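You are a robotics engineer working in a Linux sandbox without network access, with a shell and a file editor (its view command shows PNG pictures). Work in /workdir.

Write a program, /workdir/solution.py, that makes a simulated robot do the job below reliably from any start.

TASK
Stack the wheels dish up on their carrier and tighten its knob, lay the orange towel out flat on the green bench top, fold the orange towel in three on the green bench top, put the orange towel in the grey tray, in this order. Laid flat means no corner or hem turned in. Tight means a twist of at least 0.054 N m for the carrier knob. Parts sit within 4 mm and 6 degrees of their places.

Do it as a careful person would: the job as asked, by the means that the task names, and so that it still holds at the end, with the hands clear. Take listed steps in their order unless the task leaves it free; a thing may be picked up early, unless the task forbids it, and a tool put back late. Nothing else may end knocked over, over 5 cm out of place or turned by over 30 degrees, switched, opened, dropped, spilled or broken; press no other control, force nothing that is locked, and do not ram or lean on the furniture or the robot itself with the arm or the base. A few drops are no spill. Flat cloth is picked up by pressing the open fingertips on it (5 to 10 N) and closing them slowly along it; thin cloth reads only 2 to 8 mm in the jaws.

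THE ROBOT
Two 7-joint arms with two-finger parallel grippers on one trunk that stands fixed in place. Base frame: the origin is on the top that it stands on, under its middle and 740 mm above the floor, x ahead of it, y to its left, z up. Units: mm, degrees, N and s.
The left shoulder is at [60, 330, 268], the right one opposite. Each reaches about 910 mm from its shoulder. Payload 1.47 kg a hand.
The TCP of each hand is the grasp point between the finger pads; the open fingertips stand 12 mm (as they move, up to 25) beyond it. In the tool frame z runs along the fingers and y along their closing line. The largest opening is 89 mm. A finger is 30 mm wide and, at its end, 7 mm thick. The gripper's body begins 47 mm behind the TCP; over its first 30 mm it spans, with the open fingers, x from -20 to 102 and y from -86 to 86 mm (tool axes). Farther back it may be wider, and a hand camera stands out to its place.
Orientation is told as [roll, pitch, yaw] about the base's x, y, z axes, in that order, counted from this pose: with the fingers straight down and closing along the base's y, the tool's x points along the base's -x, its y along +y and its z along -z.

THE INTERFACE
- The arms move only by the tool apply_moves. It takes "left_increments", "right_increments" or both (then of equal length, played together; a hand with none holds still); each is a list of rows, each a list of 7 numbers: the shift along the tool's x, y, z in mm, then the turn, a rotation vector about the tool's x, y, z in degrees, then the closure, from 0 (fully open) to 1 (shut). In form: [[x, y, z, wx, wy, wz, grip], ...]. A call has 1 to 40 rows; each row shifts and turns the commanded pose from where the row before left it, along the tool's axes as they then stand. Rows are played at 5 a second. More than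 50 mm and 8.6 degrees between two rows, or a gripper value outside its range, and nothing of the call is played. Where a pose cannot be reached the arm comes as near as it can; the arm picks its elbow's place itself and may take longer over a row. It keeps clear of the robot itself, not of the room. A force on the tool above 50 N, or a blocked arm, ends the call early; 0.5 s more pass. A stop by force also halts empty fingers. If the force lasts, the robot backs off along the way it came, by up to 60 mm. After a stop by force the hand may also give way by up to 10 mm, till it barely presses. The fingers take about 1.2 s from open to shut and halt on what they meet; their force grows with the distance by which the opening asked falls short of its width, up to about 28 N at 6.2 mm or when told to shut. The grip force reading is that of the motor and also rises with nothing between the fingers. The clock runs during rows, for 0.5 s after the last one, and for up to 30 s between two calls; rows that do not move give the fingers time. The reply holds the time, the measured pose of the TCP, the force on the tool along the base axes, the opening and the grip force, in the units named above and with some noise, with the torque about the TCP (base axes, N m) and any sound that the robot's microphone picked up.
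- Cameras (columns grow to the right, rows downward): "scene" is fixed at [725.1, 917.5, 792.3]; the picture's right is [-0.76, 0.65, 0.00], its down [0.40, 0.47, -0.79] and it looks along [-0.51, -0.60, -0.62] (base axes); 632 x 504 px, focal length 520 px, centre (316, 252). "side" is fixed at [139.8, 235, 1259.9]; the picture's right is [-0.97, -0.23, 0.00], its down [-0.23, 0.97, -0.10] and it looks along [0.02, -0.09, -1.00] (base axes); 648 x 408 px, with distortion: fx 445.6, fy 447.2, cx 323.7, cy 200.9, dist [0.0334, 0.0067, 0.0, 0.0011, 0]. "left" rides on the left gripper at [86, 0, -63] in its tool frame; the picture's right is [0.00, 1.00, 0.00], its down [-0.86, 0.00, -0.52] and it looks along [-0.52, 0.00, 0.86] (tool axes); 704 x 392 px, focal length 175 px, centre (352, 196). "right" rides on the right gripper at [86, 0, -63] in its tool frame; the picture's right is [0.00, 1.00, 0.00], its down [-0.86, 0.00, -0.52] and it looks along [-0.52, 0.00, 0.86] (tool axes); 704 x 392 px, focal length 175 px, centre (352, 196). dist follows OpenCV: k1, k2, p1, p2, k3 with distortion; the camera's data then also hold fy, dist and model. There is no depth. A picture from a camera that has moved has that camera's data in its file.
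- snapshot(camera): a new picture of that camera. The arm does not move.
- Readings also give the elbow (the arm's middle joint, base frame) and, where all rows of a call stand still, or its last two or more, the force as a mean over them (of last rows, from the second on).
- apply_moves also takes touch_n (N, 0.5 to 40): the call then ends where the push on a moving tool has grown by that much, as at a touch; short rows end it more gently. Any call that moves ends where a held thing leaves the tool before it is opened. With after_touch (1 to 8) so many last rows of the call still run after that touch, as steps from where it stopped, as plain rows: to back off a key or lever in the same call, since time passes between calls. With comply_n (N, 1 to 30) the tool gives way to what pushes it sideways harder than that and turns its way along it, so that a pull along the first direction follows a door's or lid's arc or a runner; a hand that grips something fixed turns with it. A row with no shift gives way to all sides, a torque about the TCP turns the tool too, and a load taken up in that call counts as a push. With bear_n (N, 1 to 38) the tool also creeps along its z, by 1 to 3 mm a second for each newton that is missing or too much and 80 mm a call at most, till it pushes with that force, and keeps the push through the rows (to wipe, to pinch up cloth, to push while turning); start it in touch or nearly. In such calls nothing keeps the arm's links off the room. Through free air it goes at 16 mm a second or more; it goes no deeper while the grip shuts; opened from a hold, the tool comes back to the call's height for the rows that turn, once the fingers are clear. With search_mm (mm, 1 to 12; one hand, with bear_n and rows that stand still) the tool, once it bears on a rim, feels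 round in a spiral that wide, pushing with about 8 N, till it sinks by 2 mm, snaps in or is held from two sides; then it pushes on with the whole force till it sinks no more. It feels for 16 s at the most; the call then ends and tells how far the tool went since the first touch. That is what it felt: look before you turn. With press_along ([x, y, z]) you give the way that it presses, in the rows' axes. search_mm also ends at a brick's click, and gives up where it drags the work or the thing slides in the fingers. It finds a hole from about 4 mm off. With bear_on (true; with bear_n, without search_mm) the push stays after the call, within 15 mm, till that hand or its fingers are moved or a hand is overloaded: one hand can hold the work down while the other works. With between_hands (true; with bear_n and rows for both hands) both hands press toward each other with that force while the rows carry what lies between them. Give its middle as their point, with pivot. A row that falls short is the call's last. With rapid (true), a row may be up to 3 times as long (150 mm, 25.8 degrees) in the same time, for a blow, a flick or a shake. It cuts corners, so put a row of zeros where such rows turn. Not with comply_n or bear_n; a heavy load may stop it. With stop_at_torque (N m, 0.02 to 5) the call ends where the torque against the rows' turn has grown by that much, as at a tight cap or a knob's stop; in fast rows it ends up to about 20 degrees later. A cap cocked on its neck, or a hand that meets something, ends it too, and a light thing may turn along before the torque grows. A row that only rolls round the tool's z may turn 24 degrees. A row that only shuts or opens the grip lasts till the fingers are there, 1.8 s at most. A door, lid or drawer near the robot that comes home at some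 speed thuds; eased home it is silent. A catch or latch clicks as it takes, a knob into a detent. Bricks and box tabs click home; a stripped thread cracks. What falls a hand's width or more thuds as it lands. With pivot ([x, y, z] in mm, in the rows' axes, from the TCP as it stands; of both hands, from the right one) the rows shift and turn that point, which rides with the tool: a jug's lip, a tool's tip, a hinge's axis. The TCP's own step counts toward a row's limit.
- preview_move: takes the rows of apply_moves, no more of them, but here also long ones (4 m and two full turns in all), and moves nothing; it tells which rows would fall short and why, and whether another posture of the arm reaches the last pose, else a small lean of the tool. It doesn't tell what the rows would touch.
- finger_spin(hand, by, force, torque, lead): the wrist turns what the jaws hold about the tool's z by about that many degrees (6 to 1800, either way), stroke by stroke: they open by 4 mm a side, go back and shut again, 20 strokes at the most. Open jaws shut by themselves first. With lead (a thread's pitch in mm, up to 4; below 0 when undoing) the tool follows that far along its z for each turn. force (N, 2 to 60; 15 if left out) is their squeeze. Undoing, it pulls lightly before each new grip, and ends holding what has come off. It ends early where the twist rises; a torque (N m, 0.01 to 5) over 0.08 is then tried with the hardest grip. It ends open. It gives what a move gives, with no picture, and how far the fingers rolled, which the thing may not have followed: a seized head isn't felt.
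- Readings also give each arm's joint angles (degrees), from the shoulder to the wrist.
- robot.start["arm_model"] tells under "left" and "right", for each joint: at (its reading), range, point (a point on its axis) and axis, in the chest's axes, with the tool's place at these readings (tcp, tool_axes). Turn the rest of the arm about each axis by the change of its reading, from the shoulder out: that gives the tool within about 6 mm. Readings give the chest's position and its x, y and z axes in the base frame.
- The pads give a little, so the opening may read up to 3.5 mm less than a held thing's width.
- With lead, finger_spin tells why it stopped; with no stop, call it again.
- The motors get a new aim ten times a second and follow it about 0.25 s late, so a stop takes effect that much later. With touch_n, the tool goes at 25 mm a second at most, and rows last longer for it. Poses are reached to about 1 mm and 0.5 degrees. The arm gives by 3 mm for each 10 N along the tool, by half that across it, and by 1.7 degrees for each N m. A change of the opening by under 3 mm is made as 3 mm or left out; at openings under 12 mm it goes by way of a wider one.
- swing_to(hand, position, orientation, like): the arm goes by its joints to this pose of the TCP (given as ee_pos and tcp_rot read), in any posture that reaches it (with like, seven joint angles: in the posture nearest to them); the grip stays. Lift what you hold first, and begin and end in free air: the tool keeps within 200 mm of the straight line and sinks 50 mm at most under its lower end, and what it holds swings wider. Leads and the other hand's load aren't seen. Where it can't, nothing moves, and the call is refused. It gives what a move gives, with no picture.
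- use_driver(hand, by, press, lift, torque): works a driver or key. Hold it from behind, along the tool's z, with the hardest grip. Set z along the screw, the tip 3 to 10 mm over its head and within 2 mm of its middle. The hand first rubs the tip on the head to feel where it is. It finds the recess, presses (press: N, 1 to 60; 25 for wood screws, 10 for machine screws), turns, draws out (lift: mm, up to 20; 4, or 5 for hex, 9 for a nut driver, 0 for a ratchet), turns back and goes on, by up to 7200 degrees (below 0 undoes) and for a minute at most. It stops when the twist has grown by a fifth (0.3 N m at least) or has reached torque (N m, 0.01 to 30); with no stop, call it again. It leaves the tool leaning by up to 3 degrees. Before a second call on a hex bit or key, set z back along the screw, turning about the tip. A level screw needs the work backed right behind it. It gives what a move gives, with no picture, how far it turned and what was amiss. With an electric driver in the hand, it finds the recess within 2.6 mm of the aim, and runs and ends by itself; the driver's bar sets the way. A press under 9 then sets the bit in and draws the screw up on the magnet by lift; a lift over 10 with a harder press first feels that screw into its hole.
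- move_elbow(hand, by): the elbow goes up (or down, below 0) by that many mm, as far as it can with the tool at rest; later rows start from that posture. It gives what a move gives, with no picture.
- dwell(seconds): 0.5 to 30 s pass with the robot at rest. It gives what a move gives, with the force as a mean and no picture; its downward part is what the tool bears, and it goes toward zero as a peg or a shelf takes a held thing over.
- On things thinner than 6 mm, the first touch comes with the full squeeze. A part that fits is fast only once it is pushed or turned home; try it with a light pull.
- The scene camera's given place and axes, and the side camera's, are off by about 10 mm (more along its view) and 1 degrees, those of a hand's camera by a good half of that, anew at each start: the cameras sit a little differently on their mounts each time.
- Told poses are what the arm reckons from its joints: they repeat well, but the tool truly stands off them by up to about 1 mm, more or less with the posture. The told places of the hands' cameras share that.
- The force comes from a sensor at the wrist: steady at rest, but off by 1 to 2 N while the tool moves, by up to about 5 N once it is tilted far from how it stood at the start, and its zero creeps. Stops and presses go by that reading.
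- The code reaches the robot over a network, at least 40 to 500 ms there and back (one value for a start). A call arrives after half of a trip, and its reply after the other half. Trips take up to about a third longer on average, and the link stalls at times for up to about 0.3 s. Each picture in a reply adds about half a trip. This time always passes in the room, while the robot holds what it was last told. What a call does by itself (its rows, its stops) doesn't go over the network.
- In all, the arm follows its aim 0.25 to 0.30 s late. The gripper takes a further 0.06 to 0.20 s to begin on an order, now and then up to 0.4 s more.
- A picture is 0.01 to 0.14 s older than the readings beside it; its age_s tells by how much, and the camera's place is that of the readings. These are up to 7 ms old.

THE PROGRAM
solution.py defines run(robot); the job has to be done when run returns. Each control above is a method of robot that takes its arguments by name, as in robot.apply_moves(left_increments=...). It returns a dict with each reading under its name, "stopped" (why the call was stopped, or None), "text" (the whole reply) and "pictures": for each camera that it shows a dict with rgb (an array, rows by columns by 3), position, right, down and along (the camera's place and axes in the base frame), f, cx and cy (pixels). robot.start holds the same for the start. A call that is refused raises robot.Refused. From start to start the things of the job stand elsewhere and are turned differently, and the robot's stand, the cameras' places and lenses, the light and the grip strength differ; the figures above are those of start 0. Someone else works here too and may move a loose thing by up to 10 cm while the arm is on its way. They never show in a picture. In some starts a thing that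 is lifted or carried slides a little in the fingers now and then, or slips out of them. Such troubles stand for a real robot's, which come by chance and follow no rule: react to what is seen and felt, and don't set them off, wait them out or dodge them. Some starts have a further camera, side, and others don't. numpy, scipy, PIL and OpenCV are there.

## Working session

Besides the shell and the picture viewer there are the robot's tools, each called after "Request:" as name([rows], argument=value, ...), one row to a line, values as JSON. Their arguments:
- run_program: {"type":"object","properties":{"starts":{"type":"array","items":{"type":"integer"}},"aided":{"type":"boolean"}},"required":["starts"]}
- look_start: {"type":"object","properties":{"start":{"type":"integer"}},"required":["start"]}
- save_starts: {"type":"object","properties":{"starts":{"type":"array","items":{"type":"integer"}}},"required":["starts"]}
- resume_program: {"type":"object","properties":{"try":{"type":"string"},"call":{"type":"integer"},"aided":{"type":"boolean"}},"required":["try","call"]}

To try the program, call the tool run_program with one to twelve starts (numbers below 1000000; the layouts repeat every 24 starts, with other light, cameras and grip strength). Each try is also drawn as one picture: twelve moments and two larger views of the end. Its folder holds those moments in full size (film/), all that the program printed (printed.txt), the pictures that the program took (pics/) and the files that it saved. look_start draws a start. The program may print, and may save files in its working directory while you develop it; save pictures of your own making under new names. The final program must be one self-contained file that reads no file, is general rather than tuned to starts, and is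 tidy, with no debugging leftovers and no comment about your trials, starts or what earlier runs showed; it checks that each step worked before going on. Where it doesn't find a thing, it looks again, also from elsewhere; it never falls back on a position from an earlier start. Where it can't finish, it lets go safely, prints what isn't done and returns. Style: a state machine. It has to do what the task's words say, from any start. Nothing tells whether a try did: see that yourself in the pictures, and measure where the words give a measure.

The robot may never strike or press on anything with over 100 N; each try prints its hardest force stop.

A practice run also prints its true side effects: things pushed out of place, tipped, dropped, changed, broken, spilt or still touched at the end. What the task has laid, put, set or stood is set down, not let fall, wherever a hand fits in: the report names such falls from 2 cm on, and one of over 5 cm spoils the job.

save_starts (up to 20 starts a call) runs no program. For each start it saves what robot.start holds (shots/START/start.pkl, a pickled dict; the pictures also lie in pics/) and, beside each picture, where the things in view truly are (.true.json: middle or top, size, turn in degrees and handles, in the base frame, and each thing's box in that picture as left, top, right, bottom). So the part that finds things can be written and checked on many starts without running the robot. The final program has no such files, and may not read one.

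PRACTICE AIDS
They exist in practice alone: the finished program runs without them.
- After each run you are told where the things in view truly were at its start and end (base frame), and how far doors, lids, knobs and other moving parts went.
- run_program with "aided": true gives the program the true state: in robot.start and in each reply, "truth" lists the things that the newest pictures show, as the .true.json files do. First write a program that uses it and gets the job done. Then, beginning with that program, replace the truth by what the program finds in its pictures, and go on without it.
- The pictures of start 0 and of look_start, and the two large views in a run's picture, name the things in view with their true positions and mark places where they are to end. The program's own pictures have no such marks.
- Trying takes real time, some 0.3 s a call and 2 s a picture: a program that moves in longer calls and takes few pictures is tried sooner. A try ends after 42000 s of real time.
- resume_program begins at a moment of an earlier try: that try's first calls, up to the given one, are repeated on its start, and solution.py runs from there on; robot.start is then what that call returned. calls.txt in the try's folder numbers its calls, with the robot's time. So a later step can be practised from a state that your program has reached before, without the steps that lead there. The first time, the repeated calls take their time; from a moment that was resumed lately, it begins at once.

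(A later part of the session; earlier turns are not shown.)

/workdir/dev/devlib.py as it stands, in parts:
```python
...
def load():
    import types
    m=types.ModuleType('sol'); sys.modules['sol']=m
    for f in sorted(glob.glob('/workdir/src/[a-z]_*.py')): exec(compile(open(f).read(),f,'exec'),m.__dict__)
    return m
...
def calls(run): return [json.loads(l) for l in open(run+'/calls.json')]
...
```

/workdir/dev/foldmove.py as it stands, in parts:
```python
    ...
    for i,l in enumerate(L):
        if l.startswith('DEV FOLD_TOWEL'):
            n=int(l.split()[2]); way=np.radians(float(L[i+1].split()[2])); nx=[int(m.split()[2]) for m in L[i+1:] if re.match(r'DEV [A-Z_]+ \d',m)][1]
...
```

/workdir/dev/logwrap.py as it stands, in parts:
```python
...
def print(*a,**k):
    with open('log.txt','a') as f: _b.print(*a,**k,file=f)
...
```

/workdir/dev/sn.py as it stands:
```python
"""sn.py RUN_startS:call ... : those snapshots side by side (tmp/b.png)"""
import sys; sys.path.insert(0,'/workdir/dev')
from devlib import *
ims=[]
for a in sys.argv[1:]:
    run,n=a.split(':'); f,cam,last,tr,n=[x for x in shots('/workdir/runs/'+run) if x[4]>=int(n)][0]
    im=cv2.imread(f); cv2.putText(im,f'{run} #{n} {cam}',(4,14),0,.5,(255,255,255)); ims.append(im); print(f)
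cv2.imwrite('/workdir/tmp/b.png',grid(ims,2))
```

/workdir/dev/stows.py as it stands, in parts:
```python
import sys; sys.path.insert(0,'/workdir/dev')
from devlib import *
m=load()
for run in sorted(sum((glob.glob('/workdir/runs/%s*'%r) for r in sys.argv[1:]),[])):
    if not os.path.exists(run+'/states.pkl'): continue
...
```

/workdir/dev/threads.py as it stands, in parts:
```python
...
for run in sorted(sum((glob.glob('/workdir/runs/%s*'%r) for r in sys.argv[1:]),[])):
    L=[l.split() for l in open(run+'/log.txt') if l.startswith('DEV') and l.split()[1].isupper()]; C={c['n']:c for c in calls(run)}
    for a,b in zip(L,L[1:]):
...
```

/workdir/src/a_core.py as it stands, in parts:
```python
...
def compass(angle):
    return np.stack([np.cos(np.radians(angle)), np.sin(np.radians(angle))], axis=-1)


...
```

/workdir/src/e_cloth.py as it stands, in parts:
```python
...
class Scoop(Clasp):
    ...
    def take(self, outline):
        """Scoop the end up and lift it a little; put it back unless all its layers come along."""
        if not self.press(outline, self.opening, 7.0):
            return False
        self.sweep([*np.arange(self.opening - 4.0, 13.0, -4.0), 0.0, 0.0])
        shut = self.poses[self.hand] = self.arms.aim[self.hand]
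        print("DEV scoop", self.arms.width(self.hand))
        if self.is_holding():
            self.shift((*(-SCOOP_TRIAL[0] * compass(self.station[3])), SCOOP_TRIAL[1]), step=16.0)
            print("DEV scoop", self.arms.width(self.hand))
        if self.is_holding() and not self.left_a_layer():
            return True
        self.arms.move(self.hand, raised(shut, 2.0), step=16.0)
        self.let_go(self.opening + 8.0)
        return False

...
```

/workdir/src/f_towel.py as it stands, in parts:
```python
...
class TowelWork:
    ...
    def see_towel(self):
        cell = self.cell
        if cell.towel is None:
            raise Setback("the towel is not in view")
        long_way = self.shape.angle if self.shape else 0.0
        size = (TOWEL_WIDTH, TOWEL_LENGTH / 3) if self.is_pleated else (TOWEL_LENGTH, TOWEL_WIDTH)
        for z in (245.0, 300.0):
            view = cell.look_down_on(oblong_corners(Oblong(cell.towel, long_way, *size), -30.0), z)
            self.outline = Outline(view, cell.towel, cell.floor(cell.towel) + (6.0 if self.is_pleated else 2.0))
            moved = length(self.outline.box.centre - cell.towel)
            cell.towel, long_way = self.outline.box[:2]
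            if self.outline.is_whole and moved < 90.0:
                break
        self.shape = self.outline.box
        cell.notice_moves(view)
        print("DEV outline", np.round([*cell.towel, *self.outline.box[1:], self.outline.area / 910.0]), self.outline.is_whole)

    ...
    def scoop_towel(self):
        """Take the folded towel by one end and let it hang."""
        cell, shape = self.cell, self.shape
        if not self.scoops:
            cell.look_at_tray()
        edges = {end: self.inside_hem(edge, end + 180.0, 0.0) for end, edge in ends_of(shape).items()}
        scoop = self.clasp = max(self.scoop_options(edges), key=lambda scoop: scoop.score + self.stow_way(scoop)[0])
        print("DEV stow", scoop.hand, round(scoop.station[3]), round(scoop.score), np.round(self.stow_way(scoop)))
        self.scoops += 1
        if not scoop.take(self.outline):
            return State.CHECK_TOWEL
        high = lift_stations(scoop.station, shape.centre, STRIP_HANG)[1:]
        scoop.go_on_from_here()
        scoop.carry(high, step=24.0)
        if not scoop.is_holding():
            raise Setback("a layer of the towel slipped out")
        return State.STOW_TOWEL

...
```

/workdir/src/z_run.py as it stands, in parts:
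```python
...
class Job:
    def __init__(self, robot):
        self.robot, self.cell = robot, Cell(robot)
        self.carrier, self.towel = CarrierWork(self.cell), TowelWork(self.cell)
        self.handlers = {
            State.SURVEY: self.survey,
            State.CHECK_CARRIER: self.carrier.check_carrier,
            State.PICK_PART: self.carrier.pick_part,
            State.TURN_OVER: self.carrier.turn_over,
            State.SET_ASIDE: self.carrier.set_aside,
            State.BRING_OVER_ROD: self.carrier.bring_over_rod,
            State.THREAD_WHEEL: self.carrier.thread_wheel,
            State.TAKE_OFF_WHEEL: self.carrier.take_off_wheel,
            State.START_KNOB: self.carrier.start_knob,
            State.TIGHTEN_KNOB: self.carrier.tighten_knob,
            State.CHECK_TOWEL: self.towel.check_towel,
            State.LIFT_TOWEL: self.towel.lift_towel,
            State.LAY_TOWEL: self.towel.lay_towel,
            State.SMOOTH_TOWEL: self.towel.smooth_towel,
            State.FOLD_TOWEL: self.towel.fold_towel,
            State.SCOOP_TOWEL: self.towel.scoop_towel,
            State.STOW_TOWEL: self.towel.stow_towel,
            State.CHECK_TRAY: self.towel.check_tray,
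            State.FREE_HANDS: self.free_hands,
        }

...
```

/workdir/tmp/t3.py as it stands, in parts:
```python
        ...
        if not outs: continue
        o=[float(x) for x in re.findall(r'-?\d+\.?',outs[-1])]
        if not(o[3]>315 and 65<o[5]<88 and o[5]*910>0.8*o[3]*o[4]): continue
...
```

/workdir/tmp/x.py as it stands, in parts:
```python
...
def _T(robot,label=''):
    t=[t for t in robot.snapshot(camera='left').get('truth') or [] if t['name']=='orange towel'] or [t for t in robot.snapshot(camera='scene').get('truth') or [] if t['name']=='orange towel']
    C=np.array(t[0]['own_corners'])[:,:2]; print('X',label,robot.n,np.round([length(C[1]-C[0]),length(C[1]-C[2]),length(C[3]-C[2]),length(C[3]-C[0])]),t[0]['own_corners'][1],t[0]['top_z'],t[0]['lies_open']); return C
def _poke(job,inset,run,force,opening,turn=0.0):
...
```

```bash
cd /workdir; cat > dev/scoops.py <<'E'
"""each scoop: true set-back of the layers at the scooped end, and the widths"""
import sys,re; sys.path.insert(0,'/workdir/dev')
from devlib import *
m=load()
for run in sorted(sum((glob.glob('/workdir/runs/%s*'%r) for r in sys.argv[1:]),[])):
    L=open(run+'/log.txt').read().split('\n'); T={}
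    for c in calls(run):
        t=[t for t in c['r'].get('truth') or [] if t['name']=='orange towel']
        if t: T[c['n']]=t[0]
    out=[];k=0
    for i,l in enumerate(L):
        if l.startswith('DEV FOLD_TOWEL'): k=0; out.append('| F')
        if l.startswith('DEV SCOOP_TOWEL'):
            n=int(l.split()[2]); blk=[]
            for x in L[i+1:]:
                if re.match(r'DEV [A-Z_]+ \d+ ',x): nxt=x.split()[1]; break
                blk.append(x)
            st=[x for x in blk if x.startswith('DEV stow')]; w=[x.split()[2] for x in blk if x.startswith('DEV scoop')]
            if not st: continue
            o=[x for x in L[:i] if x.startswith('DEV outline')][-1]; o=[float(x) for x in re.findall(r'-?\d+\.?',o)][:5]
            end=float(st[0].split()[3]); t=T[max(q for q in T if q<=n)]; C=np.array(t['own_corners']); u=(C[:,:2]-o[:2])@m.compass(end)-o[3]/2
            near=np.argsort(-u)[:2]; near=near[np.argsort(C[near,2])]
            out.append('%s%d:%d[b%.0f t%.0f]%s%s'%(st[0].split()[2][0],end%360,k%5,u[near[0]],u[near[1]],'>'.join(w),'*' if nxt=='STOW_TOWEL' else '')); k+=1
    if out: print(run[-12:].replace('start',''),' '.join(out))
E
python3 dev/scoops.py 017 019 020 023 031
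```

```text
017_101 | F l54:0[b-3 t-3]6.6>6.3*
017_102 | F r319:0[b0 t-11]6.4>6.4*
017_108 | F r203:0[b-0 t-1]7.2>6.3*
017_110 | F r224:0[b-3 t-2]5.2 r224:1[b-1 t1]6.8>6.8*
017_113 | F l99:0[b-6 t-4]7.6>7.3*
s/017_7 | F r271:0[b-10 t-8]5.2 r272:1[b-3 t-5]6.1>6.1*
/017_97 | F r50:0[b-1 t-5]6.8>6.5*
/017_99 | F r167:0[b-4 t-10]7.7>5.3*
020_105 | F r92:0[b2 t-8]10.1 r92:1[b1 t-9]6.3>5.9*
020_106 | F r310:0[b1 t-8]6.8>6.4*
020_109 | F r241:0[b-6 t-3]11.2 r241:1[b-5 t-4]11.2 r240:2[b-7 t-2]8.1>8.1*
020_110 | F r50:0[b0 t-6]10.8 r232:1[b-19 t-9]10.3 r231:2[b2 t-7]7.6>7.2*
020_111 | F r269:0[b-12 t-0]7.1>6.8*
020_112 | F r94:0[b-11 t-7]7.2>7.2*
020_115 | F r47:0[b-10 t-27]3.6*
020_121 | F r51:0[b-4 t-1]10.8 r50:1[b2 t-2]6.4>5.2 r52:2[b-2 t-18]6.4>6.0*
020_124 | F r54:0[b-5 t-4]5.9>4.9 r53:1[b-8 t-4]5.9>5.2 r53:2[b-33 t-3]5.9>5.9*
023_102 | F r319:0[b-9 t1]7.0>6.7*
023_104 | F r85:0[b-4 t0]12.4 r86:1[b-7 t0]7.2>7.2* l158:2[b-8 t-7]5.9>5.9* r336:3[b-9 t-7]4.3 r345:4[b-16 t-13]7.6>5.9*
023_105 | F r90:0[b-1 t-7]7.3>6.6*
023_106 | F r310:0[b-6 t2]6.8>6.4*
023_109 | F r50:0[b1 t-3]9.1 r51:1[b-2 t-2]13.3 r50:2[b1 t-3]7.3>6.8*
023_115 | F r55:0[b-6 t-4]12.4 r59:1[b-2 t-3]7.6>6.8*
023_121 | F r48:0[b-4 t-8]10.4 r48:1[b-2 t-9]7.1>6.9*
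/023_97 | F r49:0[b-7 t-2]5.9>5.6*
031_192 | F l286:0[b-2 t-2]9.9 l286:1[b-7 t-5]12.4 l286:2[b-12 t3]12.1 l285:3[b-32 t3]5.9>5.3*
031_193 | F r53:0[b-8 t-8]11.9 r52:1[b-11 t-8]9.5 r51:2[b-8 t-8]6.8>6.5*
031_194 | F r312:0[b-15 t1]5.6>4.8 r321:1[b-17 t-10]11.6 r316:2[b-25 t-10]8.4>7.6*
031_195 | F r350:0[b-4 t1]6.8>6.5*
031_196 | F r59:0[b-13 t-2]5.3>5.3
031_197 | F l319:0[b3 t-1]6.5>4.8 l319:1[b-1 t-3]6.8>6.8*
031_198 | F r310:0[b-5 t1]7.7>7.3*
031_199 | F r87:0[b-6 t-9]7.3>6.8* | F r93:0[b-9 t-28]6.8>6.8*
031_200 | F r90:0[b-6 t-7]10.2 r91:1[b-1 t-5]7.0>7.0*
031_201 | F r91:0[b-3 t-0]4.8 r276:1[b-10 t-7]10.0 r273:2[b-11 t-6]8.8 r93:3[b2 t-0]4.0 r108:4[b2 t0]4.4 r109:0[b3 t-10]5.2 r289:1[b-8 t-7]5.2 r287:2[b-7 t-3]5.6>5.2 r100:3[b-1 t-9]5.2 r100:4[b-9 t-1]6.4>6.4*
031_202 | F | F r315:0[b-5 t-16]7.6>7.1* r202:1[b-17 t-25]6.7>6.3*
031_203 | F r54:0[b1 t-21]6.8>5.1 r54:1[b-16 t-19]5.1 r56:2[b-22 t-24]4.8 r57:3[b-35 t-21]9.7 r61:4[b-14 t-18]6.5>4.8
```

```bash
cd /workdir; python3 dev/show.py 031_start199 417 447 r | cut -c1-200; grep -n "DEV left" runs/031_start19[269]/log.txt | head -8; python3 dev/sn.py 031_start199:426 031_start199:434 031_start199:447
```

```text
417 snap camera=left  
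418 t=937 apply_ left=13 right=13 rapid=True |r [334.3 -454.4 258.2] [0 -0 133] w33.5 F[-0.4 0.5 -0.4] Tz-0.02 g0  
419 snap camera=right  
420 t=941 apply_ right=13 rapid=True |r [402.7 104.1 82.9] [4 -0 -163] w56.4 F[0.2 0.4 -0.2] Tz-0.02 g0  
421 snap camera=right  
422 t=944 apply_ right=9 |r [404.2 104.1 23.8] [4 0 -163] w56.4 F[-0.4 -0.4 2.7] Tz0.01 g0  
423 t=945 apply_ right=1 |r [403.9 104.5 23.3] [4 0 -163] w56.7 F[-0.6 0.0 3.6] Tz0.02 g1  
424 t=946 apply_ right=1 |r [403.8 105.0 23.0] [3 0 -163] w57.2 F[-0.9 0.2 4.8] Tz0.01 g1  
425 t=947 apply_ right=1 |r [403.7 105.1 23.1] [3 0 -163] w57.2 F[-1.0 0.2 4.7] Tz0.01 g1  
426 t=948 apply_ right=1 |r [403.4 105.7 22.8] [3 0 -163] w57.2 F[-1.7 0.0 6.0] Tz0.01 g1  
427 t=951 apply_ right=12 |r [410.7 84.5 26.8] [8 0 -163] w7.3 F[-0.4 1.7 6.3] Tz-0.06 g16  
428 t=952 apply_ right=5 |r [408.9 57.2 88.2] [8 0 -163] w6.8 F[-0.3 0.4 -0.6] Tz-0.04 g15  
429 snap camera=right  
430 t=955 apply_ right=10 |r [387.9 -11.2 274.2] [0 0 -163] w6.8 F[-0.1 0.2 -0.4] Tz-0.02 g15  
431 t=962 apply_ right=27 |r [291.5 -552.4 287.6] [-0 -0 146] w6.5 F[0.0 0.4 -0.6] Tz0.01 g14  
432 t=963 move_e hand=right by=250 |r [291.7 -552.2 287.4] [0 -0 146] w6.5 F[-0.4 0.5 -0.4] Tz0.02 g14  right hand out of reach, approached as far as the arm can: row 1
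433 t=965 apply_ right=3 |r [234.3 -612.3 287.3] [-0 0 137] w6.5 F[-0.1 0.7 -0.4] Tz0.02 g14  
434 t=966 move_e hand=right by=250 |r [235.0 -612.6 286.9] [-0 0 137] w6.5 F[-0.2 0.5 -0.4] Tz0.02 g14  right hand out of reach, approached as far as the arm can: row 1
435 t=967 apply_ right=2 |r [195.6 -580.2 289.3] [0 -0 134] w6.5 F[-0.3 0.3 -0.2] Tz0.02 g14  
436 t=968 move_e hand=right by=250 |r [195.9 -580.4 289.3] [0 -0 134] w6.5 F[-0.1 0.2 -0.7] Tz0.02 g14  right hand out of reach, approached as far as the arm can: row 1
437 t=970 apply_ right=1 |r [175.7 -564.6 291.8] [-0 0 133] w6.5 F[0.0 0.4 -0.5] Tz0.02 g14  
438 t=971 move_e hand=right by=250 |r [175.8 -564.5 291.7] [-0 0 133] w6.5 F[0.0 0.4 -0.5] Tz0.02 g14  right hand out of reach, approached as far as the arm can: row 1
439 t=972 apply_ right=1 |r [156.1 -548.2 291.6] [-0 0 132] w6.5 F[-0.2 0.3 -0.2] Tz0.02 g14  
440 t=973 move_e hand=right by=250 |r [156.3 -548.6 292.4] [-0 0 132] w6.5 F[-0.2 0.3 -0.4] Tz0.02 g13  right hand out of reach, approached as far as the arm can: row 1
441 t=974 apply_ right=2 |r [117.0 -521.4 294.8] [-8 -9 129] w6.5 F[-0.5 0.1 -0.4] Tz-0.01 g14  
442 snap camera=right  
443 t=981 apply_ right=27 |r [405.3 -419.5 33.4] [-0 0 129] w6.5 F[-0.7 0.4 3.3] Tz-0.02 g14  
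444 t=982 apply_ right=6 |r [423.6 -404.3 27.7] [4 -0 129] w54.3 F[-1.4 1.0 2.7] Tz0.01 g1  
445 t=984 apply_ right=3 |r [423.5 -403.8 97.3] [4 -0 128] w54.1 F[-0.3 0.4 -0.3] Tz0.0 g0  
446 t=986 apply_ right=5 rapid=True |r [333.7 -456.2 258.5] [-0 0 126] w54.1 F[-0.4 0.3 -0.1] Tz-0.02 g0  
447 snap camera=right  
runs/031_start192/log.txt:353:DEV left 0.0 705
runs/031_start196/log.txt:303:DEV left 0.0 607
runs/031_start199/log.txt:195:DEV left 0.0 429
runs/031_start199/log.txt:339:DEV left 0.0 647
/workdir/runs/031_start199/pics/479_right.png
/workdir/runs/031_start199/pics/492_right.png
/workdir/runs/031_start199/pics/497_right.png
```

View /workdir/tmp/b.png

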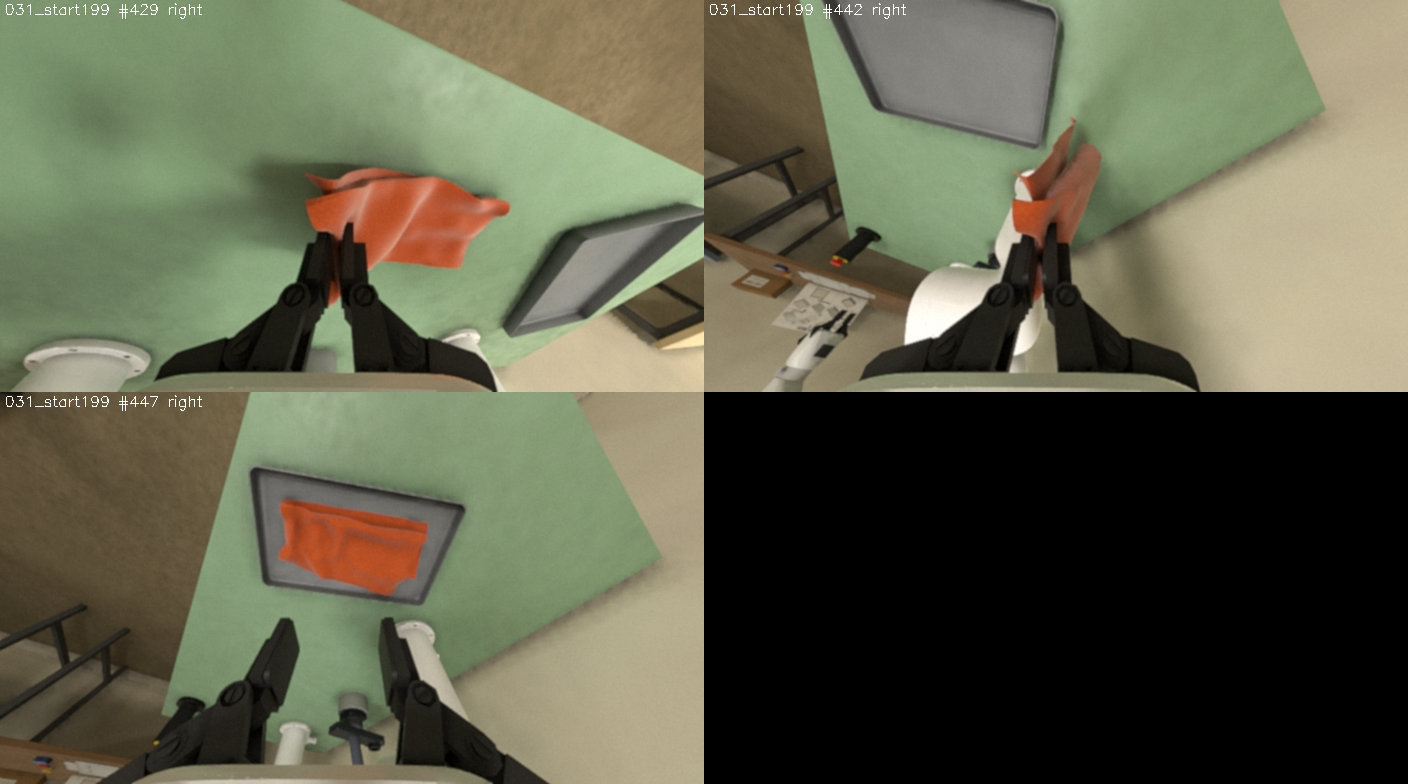

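```bash
cd /workdir; python3 - <<'E'
import glob,re,collections
H=collections.defaultdict(list)
for run in sorted(glob.glob('runs/0[123]*')):
    if int(run[5:8])<16: continue
    try: L=open(run+'/log.txt').read().split('\n')
    except: continue
    st=''
    for i,l in enumerate(L):
        m=re.match(r'DEV ([A-Z_]+) (\d+) ',l)
        if m: st=m[1]
        if l.startswith('DEV widths'):
            w=eval(l[11:]); H[st]+=w
            if any(0.7<x<2.05 for x in w):
                nx=[x for x in L[i+1:i+9] if not x.startswith('DEV')][:1]; o=[x for x in L[i+1:] if x.startswith('DEV outline')][:1]
                print(run[5:],st[:4],w,[x[:60] for x in nx],o[0].split()[-2] if o else '')
import numpy as np
for k,v in H.items(): print(k,np.histogram(v,[0,.7,1.15,1.6,2.05,2.5,3,4,6,99])[0])
E
grep -n "tray moved" runs/031_start20[23]/log.txt | cut -c1-260; python3 dev/show.py 031_start202 517 524 r | cut -c1-200;  python3 dev/sn.py 031_start202:522 031_start202:530; grep -n "def find_trays" -B32 -A22 src/b_vision.py
```

```text
016_start100 LIFT [2.0, 2.9] [] 92.]
016_start100 LIFT [2.0, 2.3] [] 93.]
016_start100 LIFT [2.0, 3.2] [] 93.]
016_start100 LIFT [2.0, 3.2] [] 93.]
016_start100 LIFT [2.0, 2.3] [] 92.]
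016_start100 LIFT [2.0, 2.9] [] 91.]
016_start102 LIFT [1.6, 3.2] ['LIFT_TOWEL: the towel slipped out'] 40.]
016_start102 LIFT [1.9, 3.2] [] 93.]
016_start113 LIFT [2.0, 3.1] [] 65.]
016_start113 LIFT [1.7, 3.1] [] 96.]
016_start114 LIFT [5.0, 2.0] [] 96.]
016_start7 LIFT [0.9] [] 40.]
016_start7 LIFT [2.9, 0.9] [] 40.]
016_start7 LIFT [2.3, 1.2] ['LIFT_TOWEL: the towel slipped out'] 21.]
016_start7 LIFT [2.0, 2.9] [] 42.]
016_start99 LIFT [1.9, 4.3] [] 98.]
016_start99 LIFT [1.9] [] 35.]
016_start99 LIFT [6.5, 1.7] ['LIFT_TOWEL: the towel slipped out'] 39.]
016_start99 LIFT [1.9] [] 43.]
017_start102 LIFT [1.6, 2.9] [] 96.]
017_start113 LIFT [2.0, 6.7] ['LIFT_TOWEL: the towel slipped out'] 35.]
017_start7 LIFT [1.7, 3.5] [] 72.]
017_start7 LIFT [2.0, 1.7] ['LIFT_TOWEL: stopped in row 3 (right hand): the held thing le'] 73.]
017_start7 LIFT [2.9, 1.7] [] 91.]
017_start98 LIFT [2.3, 1.9] [] 67.]
017_start98 LIFT [8.4, 1.9] ['LAY_TOWEL: there is no room for the elbow'] 23.]
020_start106 LIFT [2.0, 2.8] [] 96.]
020_start108 LIFT [1.5, 3.3] [] 63.]
020_start115 FOLD [2.4, 2.0] [] 34.]
020_start121 LIFT [3.2, 2.0] ['LAY_TOWEL: an arm fell short with the towel'] 73.]
020_start121 LIFT [0.8] [] 16.]
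023_start102 LIFT [1.9, 2.6] [] 96.]
023_start104 LIFT [2.9, 2.0] [] 93.]
023_start104 LIFT [2.0, 3.6] [] 96.]
023_start106 LIFT [2.0, 2.8] [] 95.]
023_start114 LIFT [5.0, 2.0] ['LIFT_TOWEL: the towel slipped out'] 41.]
023_start114 LIFT [2.0] [] 44.]
023_start99 LIFT [1.7, 2.9] ['LIFT_TOWEL: the towel slipped out'] 39.]
023_start99 LIFT [3.6, 1.2] ['LIFT_TOWEL: the towel slipped out'] 36.]
023_start99 LIFT [1.7, 2.9] ['LIFT_TOWEL: stopped in row 4 (left hand): the held thing lef'] 49.]
031_start192 LIFT [1.2, 2.8] ['LIFT_TOWEL: the towel slipped out'] 35.]
031_start192 LIFT [8.1, 1.6] ['LIFT_TOWEL: the towel slipped out'] 55.]
031_start192 LIFT [3.1, 0.9] [] 83.]
031_start192 LIFT [2.8, 1.9] [] 93.]
031_start202 LIFT [1.3, 2.7] ['LIFT_TOWEL: stopped in row 5 (left hand): the held thing lef'] 65.]
031_start202 FOLD [2.7, 1.3] [] 47.]
LIFT_TOWEL [ 10   7   5  36  56 235 180  84  68]
FOLD_TOWEL [ 1  0  1  1 17 81 10  2  1]
 [0 0 0 0 1 5 0 0 0]
runs/031_start202/log.txt:265:DEV tray moved Fit(centre=array([ 304.44321113, -614.30948622]), angle=np.float64(20.961285454847566), grown=np.float64(-3.5362478978289436), share=np.float64(1.0)) Fit(centre=array([ 353.27223945, -611.15225998]), angle=np.float6
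runs/031_start203/log.txt:276:DEV tray moved Fit(centre=array([ 220.06195149, -612.1065217 ]), angle=np.float64(-22.586902501014443), grown=np.float64(-3.2499793321421073), share=np.float64(0.8295454545454546)) Fit(centre=array([ 208.17833685, -614.20423983]),
runs/031_start203/log.txt:287:DEV tray moved Fit(centre=array([ 208.17833685, -614.20423983]), angle=np.float64(-24.66683284877252), grown=np.float64(3.080877349556257), share=np.float64(0.5568181818181818)) Fit(centre=array([ 226.29419884, -612.35887289]), an
517 t=1441 apply_ right=5 rapid=True |r [308.0 -616.3 258.9] [-0 0 116] w54.4 F[0.8 0.0 0.3] Tz0.02 g0  
518 snap camera=right  
519 t=1444 dwell seconds=1.0 |r [307.7 -616.5 258.6] [-0 0 116] w54.4 F[1.0 0.1 0.4] Tz0.02 g0  
520 t=1446 apply_ left=2  
521 t=1448 apply_ right=2 |r [307.6 -616.6 258.5] [-0 0 116] w78.3 F[0.9 0.2 0.4] Tz0.02 g0  
522 t=1451 apply_ left=11 right=11 rapid=True |r [430.5 -120.4 319.4] [-0 -0 -135] w88.8 F[0.9 -0.2 0.4] Tz0.02 g0  
523 snap camera=left  
524 snap camera=right  
/workdir/runs/031_start202/pics/586_left.png
/workdir/runs/031_start202/pics/594_right.png
278-    cell = 3.0
279-    grid = level_grid(bench.low, bench.high, cell, 0.0)
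280-    dark = view.dark_mask()
281-    covered = np.minimum(view.sample(dark, grid, 0.0), view.sample(dark, grid + [0, 0, FOOT_HEIGHT], 0.0))
282-    match = shape_match(covered * (bench.margin(grid) > 0), Block((0, 0), FOOT_RADIUS - 2.0, 0.0), cell)
283-    places = list(grid[(match == cv2.dilate(match, np.ones((15, 15)))) & (match > 0.55) & view.shows(grid)][:12])
284-    places += [fit.centre for count in range(WHEEL_COUNT) for fit in find_hubs(view, bench, hub_level(count + 1))]
285-    fits = [fit_foot(view, place) for place in places
286-            if min(block.gap(place) for block in TRUNK + PEDESTALS) > FOOT_RADIUS - 10]
287-    return [fit for fit in fits if is_foot(view, fit, 0.57)]
288-
289-
290-def find_towels(view, bench):
291-    fits = []
292-    for patch in blobs(view.towel_mask(), 300):
293-        points = view.on_plane(patch, 10.0)
294-        points = points[bench.margin(points) > 0]
295-        if len(points) > len(patch) / 2 and cv2.contourArea(cv2.convexHull(points.astype(np.float32))) > 6000.0:
296-            fits.append(Fit(points.mean(0), 0.0, 0.0, min(len(points) / 8000.0, 1.0)))
297-    return fits
298-
299-
300-def tray_outline(tray):
301-    return Block(tray.centre, 0.0, TRAY_HEIGHT, (TRAY_LENGTH / 2, TRAY_WIDTH / 2), tray.angle)
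302-
303-
304-def tray_walls(tray):
305-    sides = ((TRAY_LENGTH, TRAY_WIDTH), (TRAY_WIDTH, TRAY_LENGTH)) * 2
306-    return [Block(tray.centre + compass(tray.angle + 90.0 * index) * (across / 2 - 2.5), 3.0, TRAY_HEIGHT,
307-                  (2.5, along / 2), tray.angle + 90.0 * index) for index, (across, along) in enumerate(sides)]
308-
309-
310:def find_trays(view, bench):
311-    cell = 6.0
312-    grid = level_grid(bench.low, bench.high, cell, TRAY_HEIGHT - 5)
313-    grey = ~view.bench_mask() & (view.green > 40) & (np.abs(view.red - view.blue) < 0.3 * view.green)
314-    evidence = view.sample(grey + 0.6 * view.towel_mask() - view.bench_mask(), grid, 0.0) * (bench.margin(grid) > 0)
315-    best = (-math.inf, None, None)
316-    for angle in np.arange(-90.0, 90.0, 4.0):
317-        match = shape_match(evidence, tray_outline(Fit((0, 0), angle, 0.0, 0.0)), cell)
318-        if match.max() > best[0]:
319-            best = (match.max(), grid.reshape(-1, 3)[match.argmax()], angle)
320-    fit = fit_prism(view, -150 * view.greenness() / (view.green + 20), oblong_rim(TRAY_LENGTH, TRAY_WIDTH),
321-                    (0.0, TRAY_HEIGHT), best[1], best[2], reach=20.0)
322-    return [fit] if best[0] > 1.1 and fit.share > 0.5 and abs(fit.grown) < 8.0 else []
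323-
324-
325-Corner = namedtuple("Corner", "point inward angle arms merit index")
326-Oblong = namedtuple("Oblong", "centre angle length width")
327-
328-
329-def oblong_corners(oblong, inset=0.0):
330-    """Far left, far right, near left and near right corner, looking along the oblong's angle."""
331-    half = np.array([oblong.length, oblong.width]) / 2 - inset
332-    return oblong.centre + turned(np.array([(1, 1), (1, -1), (-1, 1), (-1, -1)]) * half, oblong.angle)
```

View /workdir/tmp/b.png

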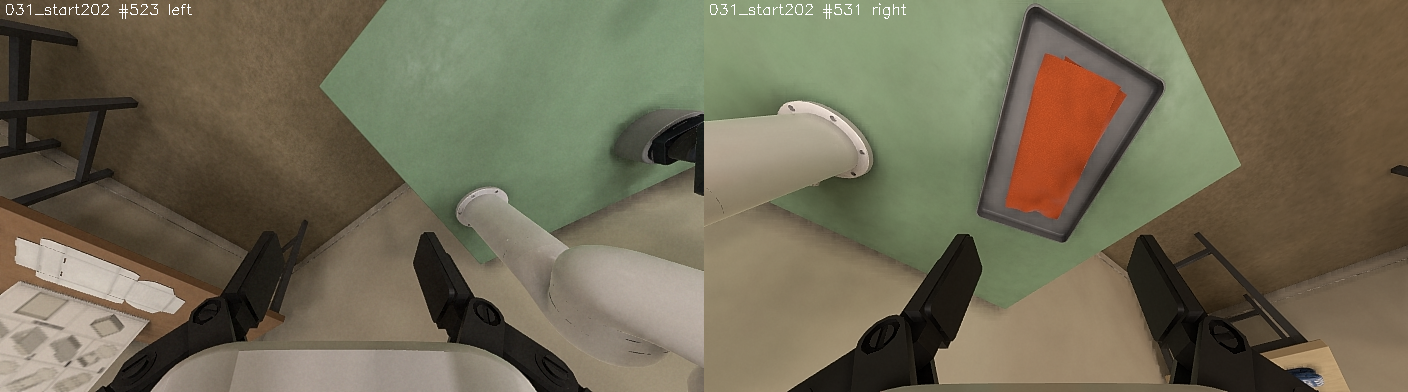

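```bash
cd /workdir; ls; wc -l src/*; ls dev; ls runs 2>/dev/null | tail -5
```

```text
__pycache__
dev
pics
runs
shots
solution.py
src
start0
tmp
   495 src/a_core.py
   447 src/b_vision.py
   241 src/c_cell.py
   396 src/d_wheels.py
   318 src/e_cloth.py
   359 src/f_towel.py
    90 src/z_run.py
  2346 total
askew.py
at.py
base0.py
brief.py
build.sh
corner.py
devlib.py
dry.py
dryall.sh
dryx.py
e1.py
e2.py
e3.py
ear.py
ed.py
fake.py
fakebot.py
flats.py
folded.py
foldmove.py
fromstate.py
held.py
jumps.py
knob.py
leans.py
lifts.py
logwrap.py
mont.py
mounts.json
ops.py
parts.py
pinch.py
plan.py
replay.py
resume.py
rooms.py
rs.py
scoops.py
short.py
show.py
slips.py
sn.py
spin.py
states.py
story.py
stowpics.py
stows.py
tale.py
threads.py
tops.py
tops2.py
tuck.py
turns.py
vis.py
wallfit.py
x10.py
x11.py
x6.py
x7.py
x8.py
x9.py
xb.sh
xv.sh
zoom.py
031_start200
031_start201
031_start202
031_start203
032_start124
```

```bash
cd /workdir; cat src/z_run.py; cat dev/build.sh
```

```text
# ----------------------------------------------------------------------------- state machine

TIME_LIMIT = 2400.0  # s; then the robot gives up
MOST_VISITS = {State.FREE_HANDS: 20, State.SET_ASIDE: 14, State.TURN_OVER: 14, State.TAKE_OFF_WHEEL: 6, State.TIGHTEN_KNOB: 6,
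               State.LIFT_TOWEL: 26, State.SCOOP_TOWEL: 24, State.CHECK_TOWEL: 100}
TAKING_HOLD = (State.LIFT_TOWEL, State.SMOOTH_TOWEL, State.FOLD_TOWEL, State.SCOOP_TOWEL)


class Job:
    def __init__(self, robot):
        self.robot, self.cell = robot, Cell(robot)
        self.carrier, self.towel = CarrierWork(self.cell), TowelWork(self.cell)
        self.handlers = {
            State.SURVEY: self.survey,
            State.CHECK_CARRIER: self.carrier.check_carrier,
            State.PICK_PART: self.carrier.pick_part,
            State.TURN_OVER: self.carrier.turn_over,
            State.SET_ASIDE: self.carrier.set_aside,
            State.BRING_OVER_ROD: self.carrier.bring_over_rod,
            State.THREAD_WHEEL: self.carrier.thread_wheel,
            State.TAKE_OFF_WHEEL: self.carrier.take_off_wheel,
            State.START_KNOB: self.carrier.start_knob,
            State.TIGHTEN_KNOB: self.carrier.tighten_knob,
            State.CHECK_TOWEL: self.towel.check_towel,
            State.LIFT_TOWEL: self.towel.lift_towel,
            State.LAY_TOWEL: self.towel.lay_towel,
            State.SMOOTH_TOWEL: self.towel.smooth_towel,
            State.FOLD_TOWEL: self.towel.fold_towel,
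            State.SCOOP_TOWEL: self.towel.scoop_towel,
            State.STOW_TOWEL: self.towel.stow_towel,
            State.CHECK_TRAY: self.towel.check_tray,
            State.FREE_HANDS: self.free_hands,
        }

    def survey(self):
        self.cell.survey()
        if self.cell.carrier is None:
            raise Setback("the carrier is not in view")
        return State.CHECK_TOWEL if self.carrier.knob_is_tight else State.CHECK_CARRIER

    def free_hands(self):
        self.cell.free_hands()
        return State.SURVEY

    def step(self, state):
        """Run one state and return the next."""
        try:
            return self.handlers[state]()
        except (Setback, self.robot.Refused) as trouble:
            print(f"{state.name}: {trouble}")
            return self.recovery(state, trouble)

    def recovery(self, state, trouble):
        """The state that follows a setback."""
        if state is State.BRING_OVER_ROD and self.carrier.holds_part():
            return State.SET_ASIDE
        if state in (State.LIFT_TOWEL, State.LAY_TOWEL) and self.towel.hangs_by_one_hand():
            return State.LAY_TOWEL
        if state in (State.SCOOP_TOWEL, State.STOW_TOWEL) and self.towel.may_stow_again():
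            return State.STOW_TOWEL
        if state in TAKING_HOLD and isinstance(trouble, NoWay):
            return State.CHECK_TOWEL
        return State.FREE_HANDS

    def undone(self):
        steps = {"stack the wheels": self.cell.stacked == WHEEL_COUNT, "tighten the knob": self.carrier.knob_is_tight,
                 "lay the towel out flat": self.towel.was_flat, "fold the towel in three": self.towel.is_pleated,
                 "put the towel in the tray": self.towel.is_stowed}
        return [step for step, done in steps.items() if not done]

    def run(self):
        state, visits = State.SURVEY, Counter()
        while (state is not State.DONE and visits[state] < MOST_VISITS.get(state, 40)
               and (self.cell.arms.reading["clock"] < TIME_LIMIT or any(map(self.cell.arms.holds, HANDS)))):
            visits[state] += 1
            print("DEV", state.name, self.robot.n, self.cell.arms.reading["clock"], self.cell.stacked, self.cell.carrier)
            if state is State.CHECK_TOWEL and visits[state] == 1: print("DEV mounts", {h: m.round(3).tolist() for h, m in self.cell.hand_eye.mount.items()})
            state = self.step(state)
        try:
            self.cell.free_hands()
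            self.cell.park()
        except (Setback, self.robot.Refused) as trouble:
            print(f"The arms are not parked: {trouble}")
        print("Not done: " + ", ".join(self.undone()) if self.undone() else "The job is done.")


def run(robot):
    Job(robot).run()
#!/bin/bash
# build.sh dev|final
cd /workdir
if [ "$1" = final ]; then cat src/[a-z]_*.py | grep -v '"DEV\|# DEV' > solution.py; else cat src/[a-z]_*.py dev/logwrap.py dev/states.py $2 > solution.py; fi
python3 -m py_compile solution.py && wc -l solution.py
```

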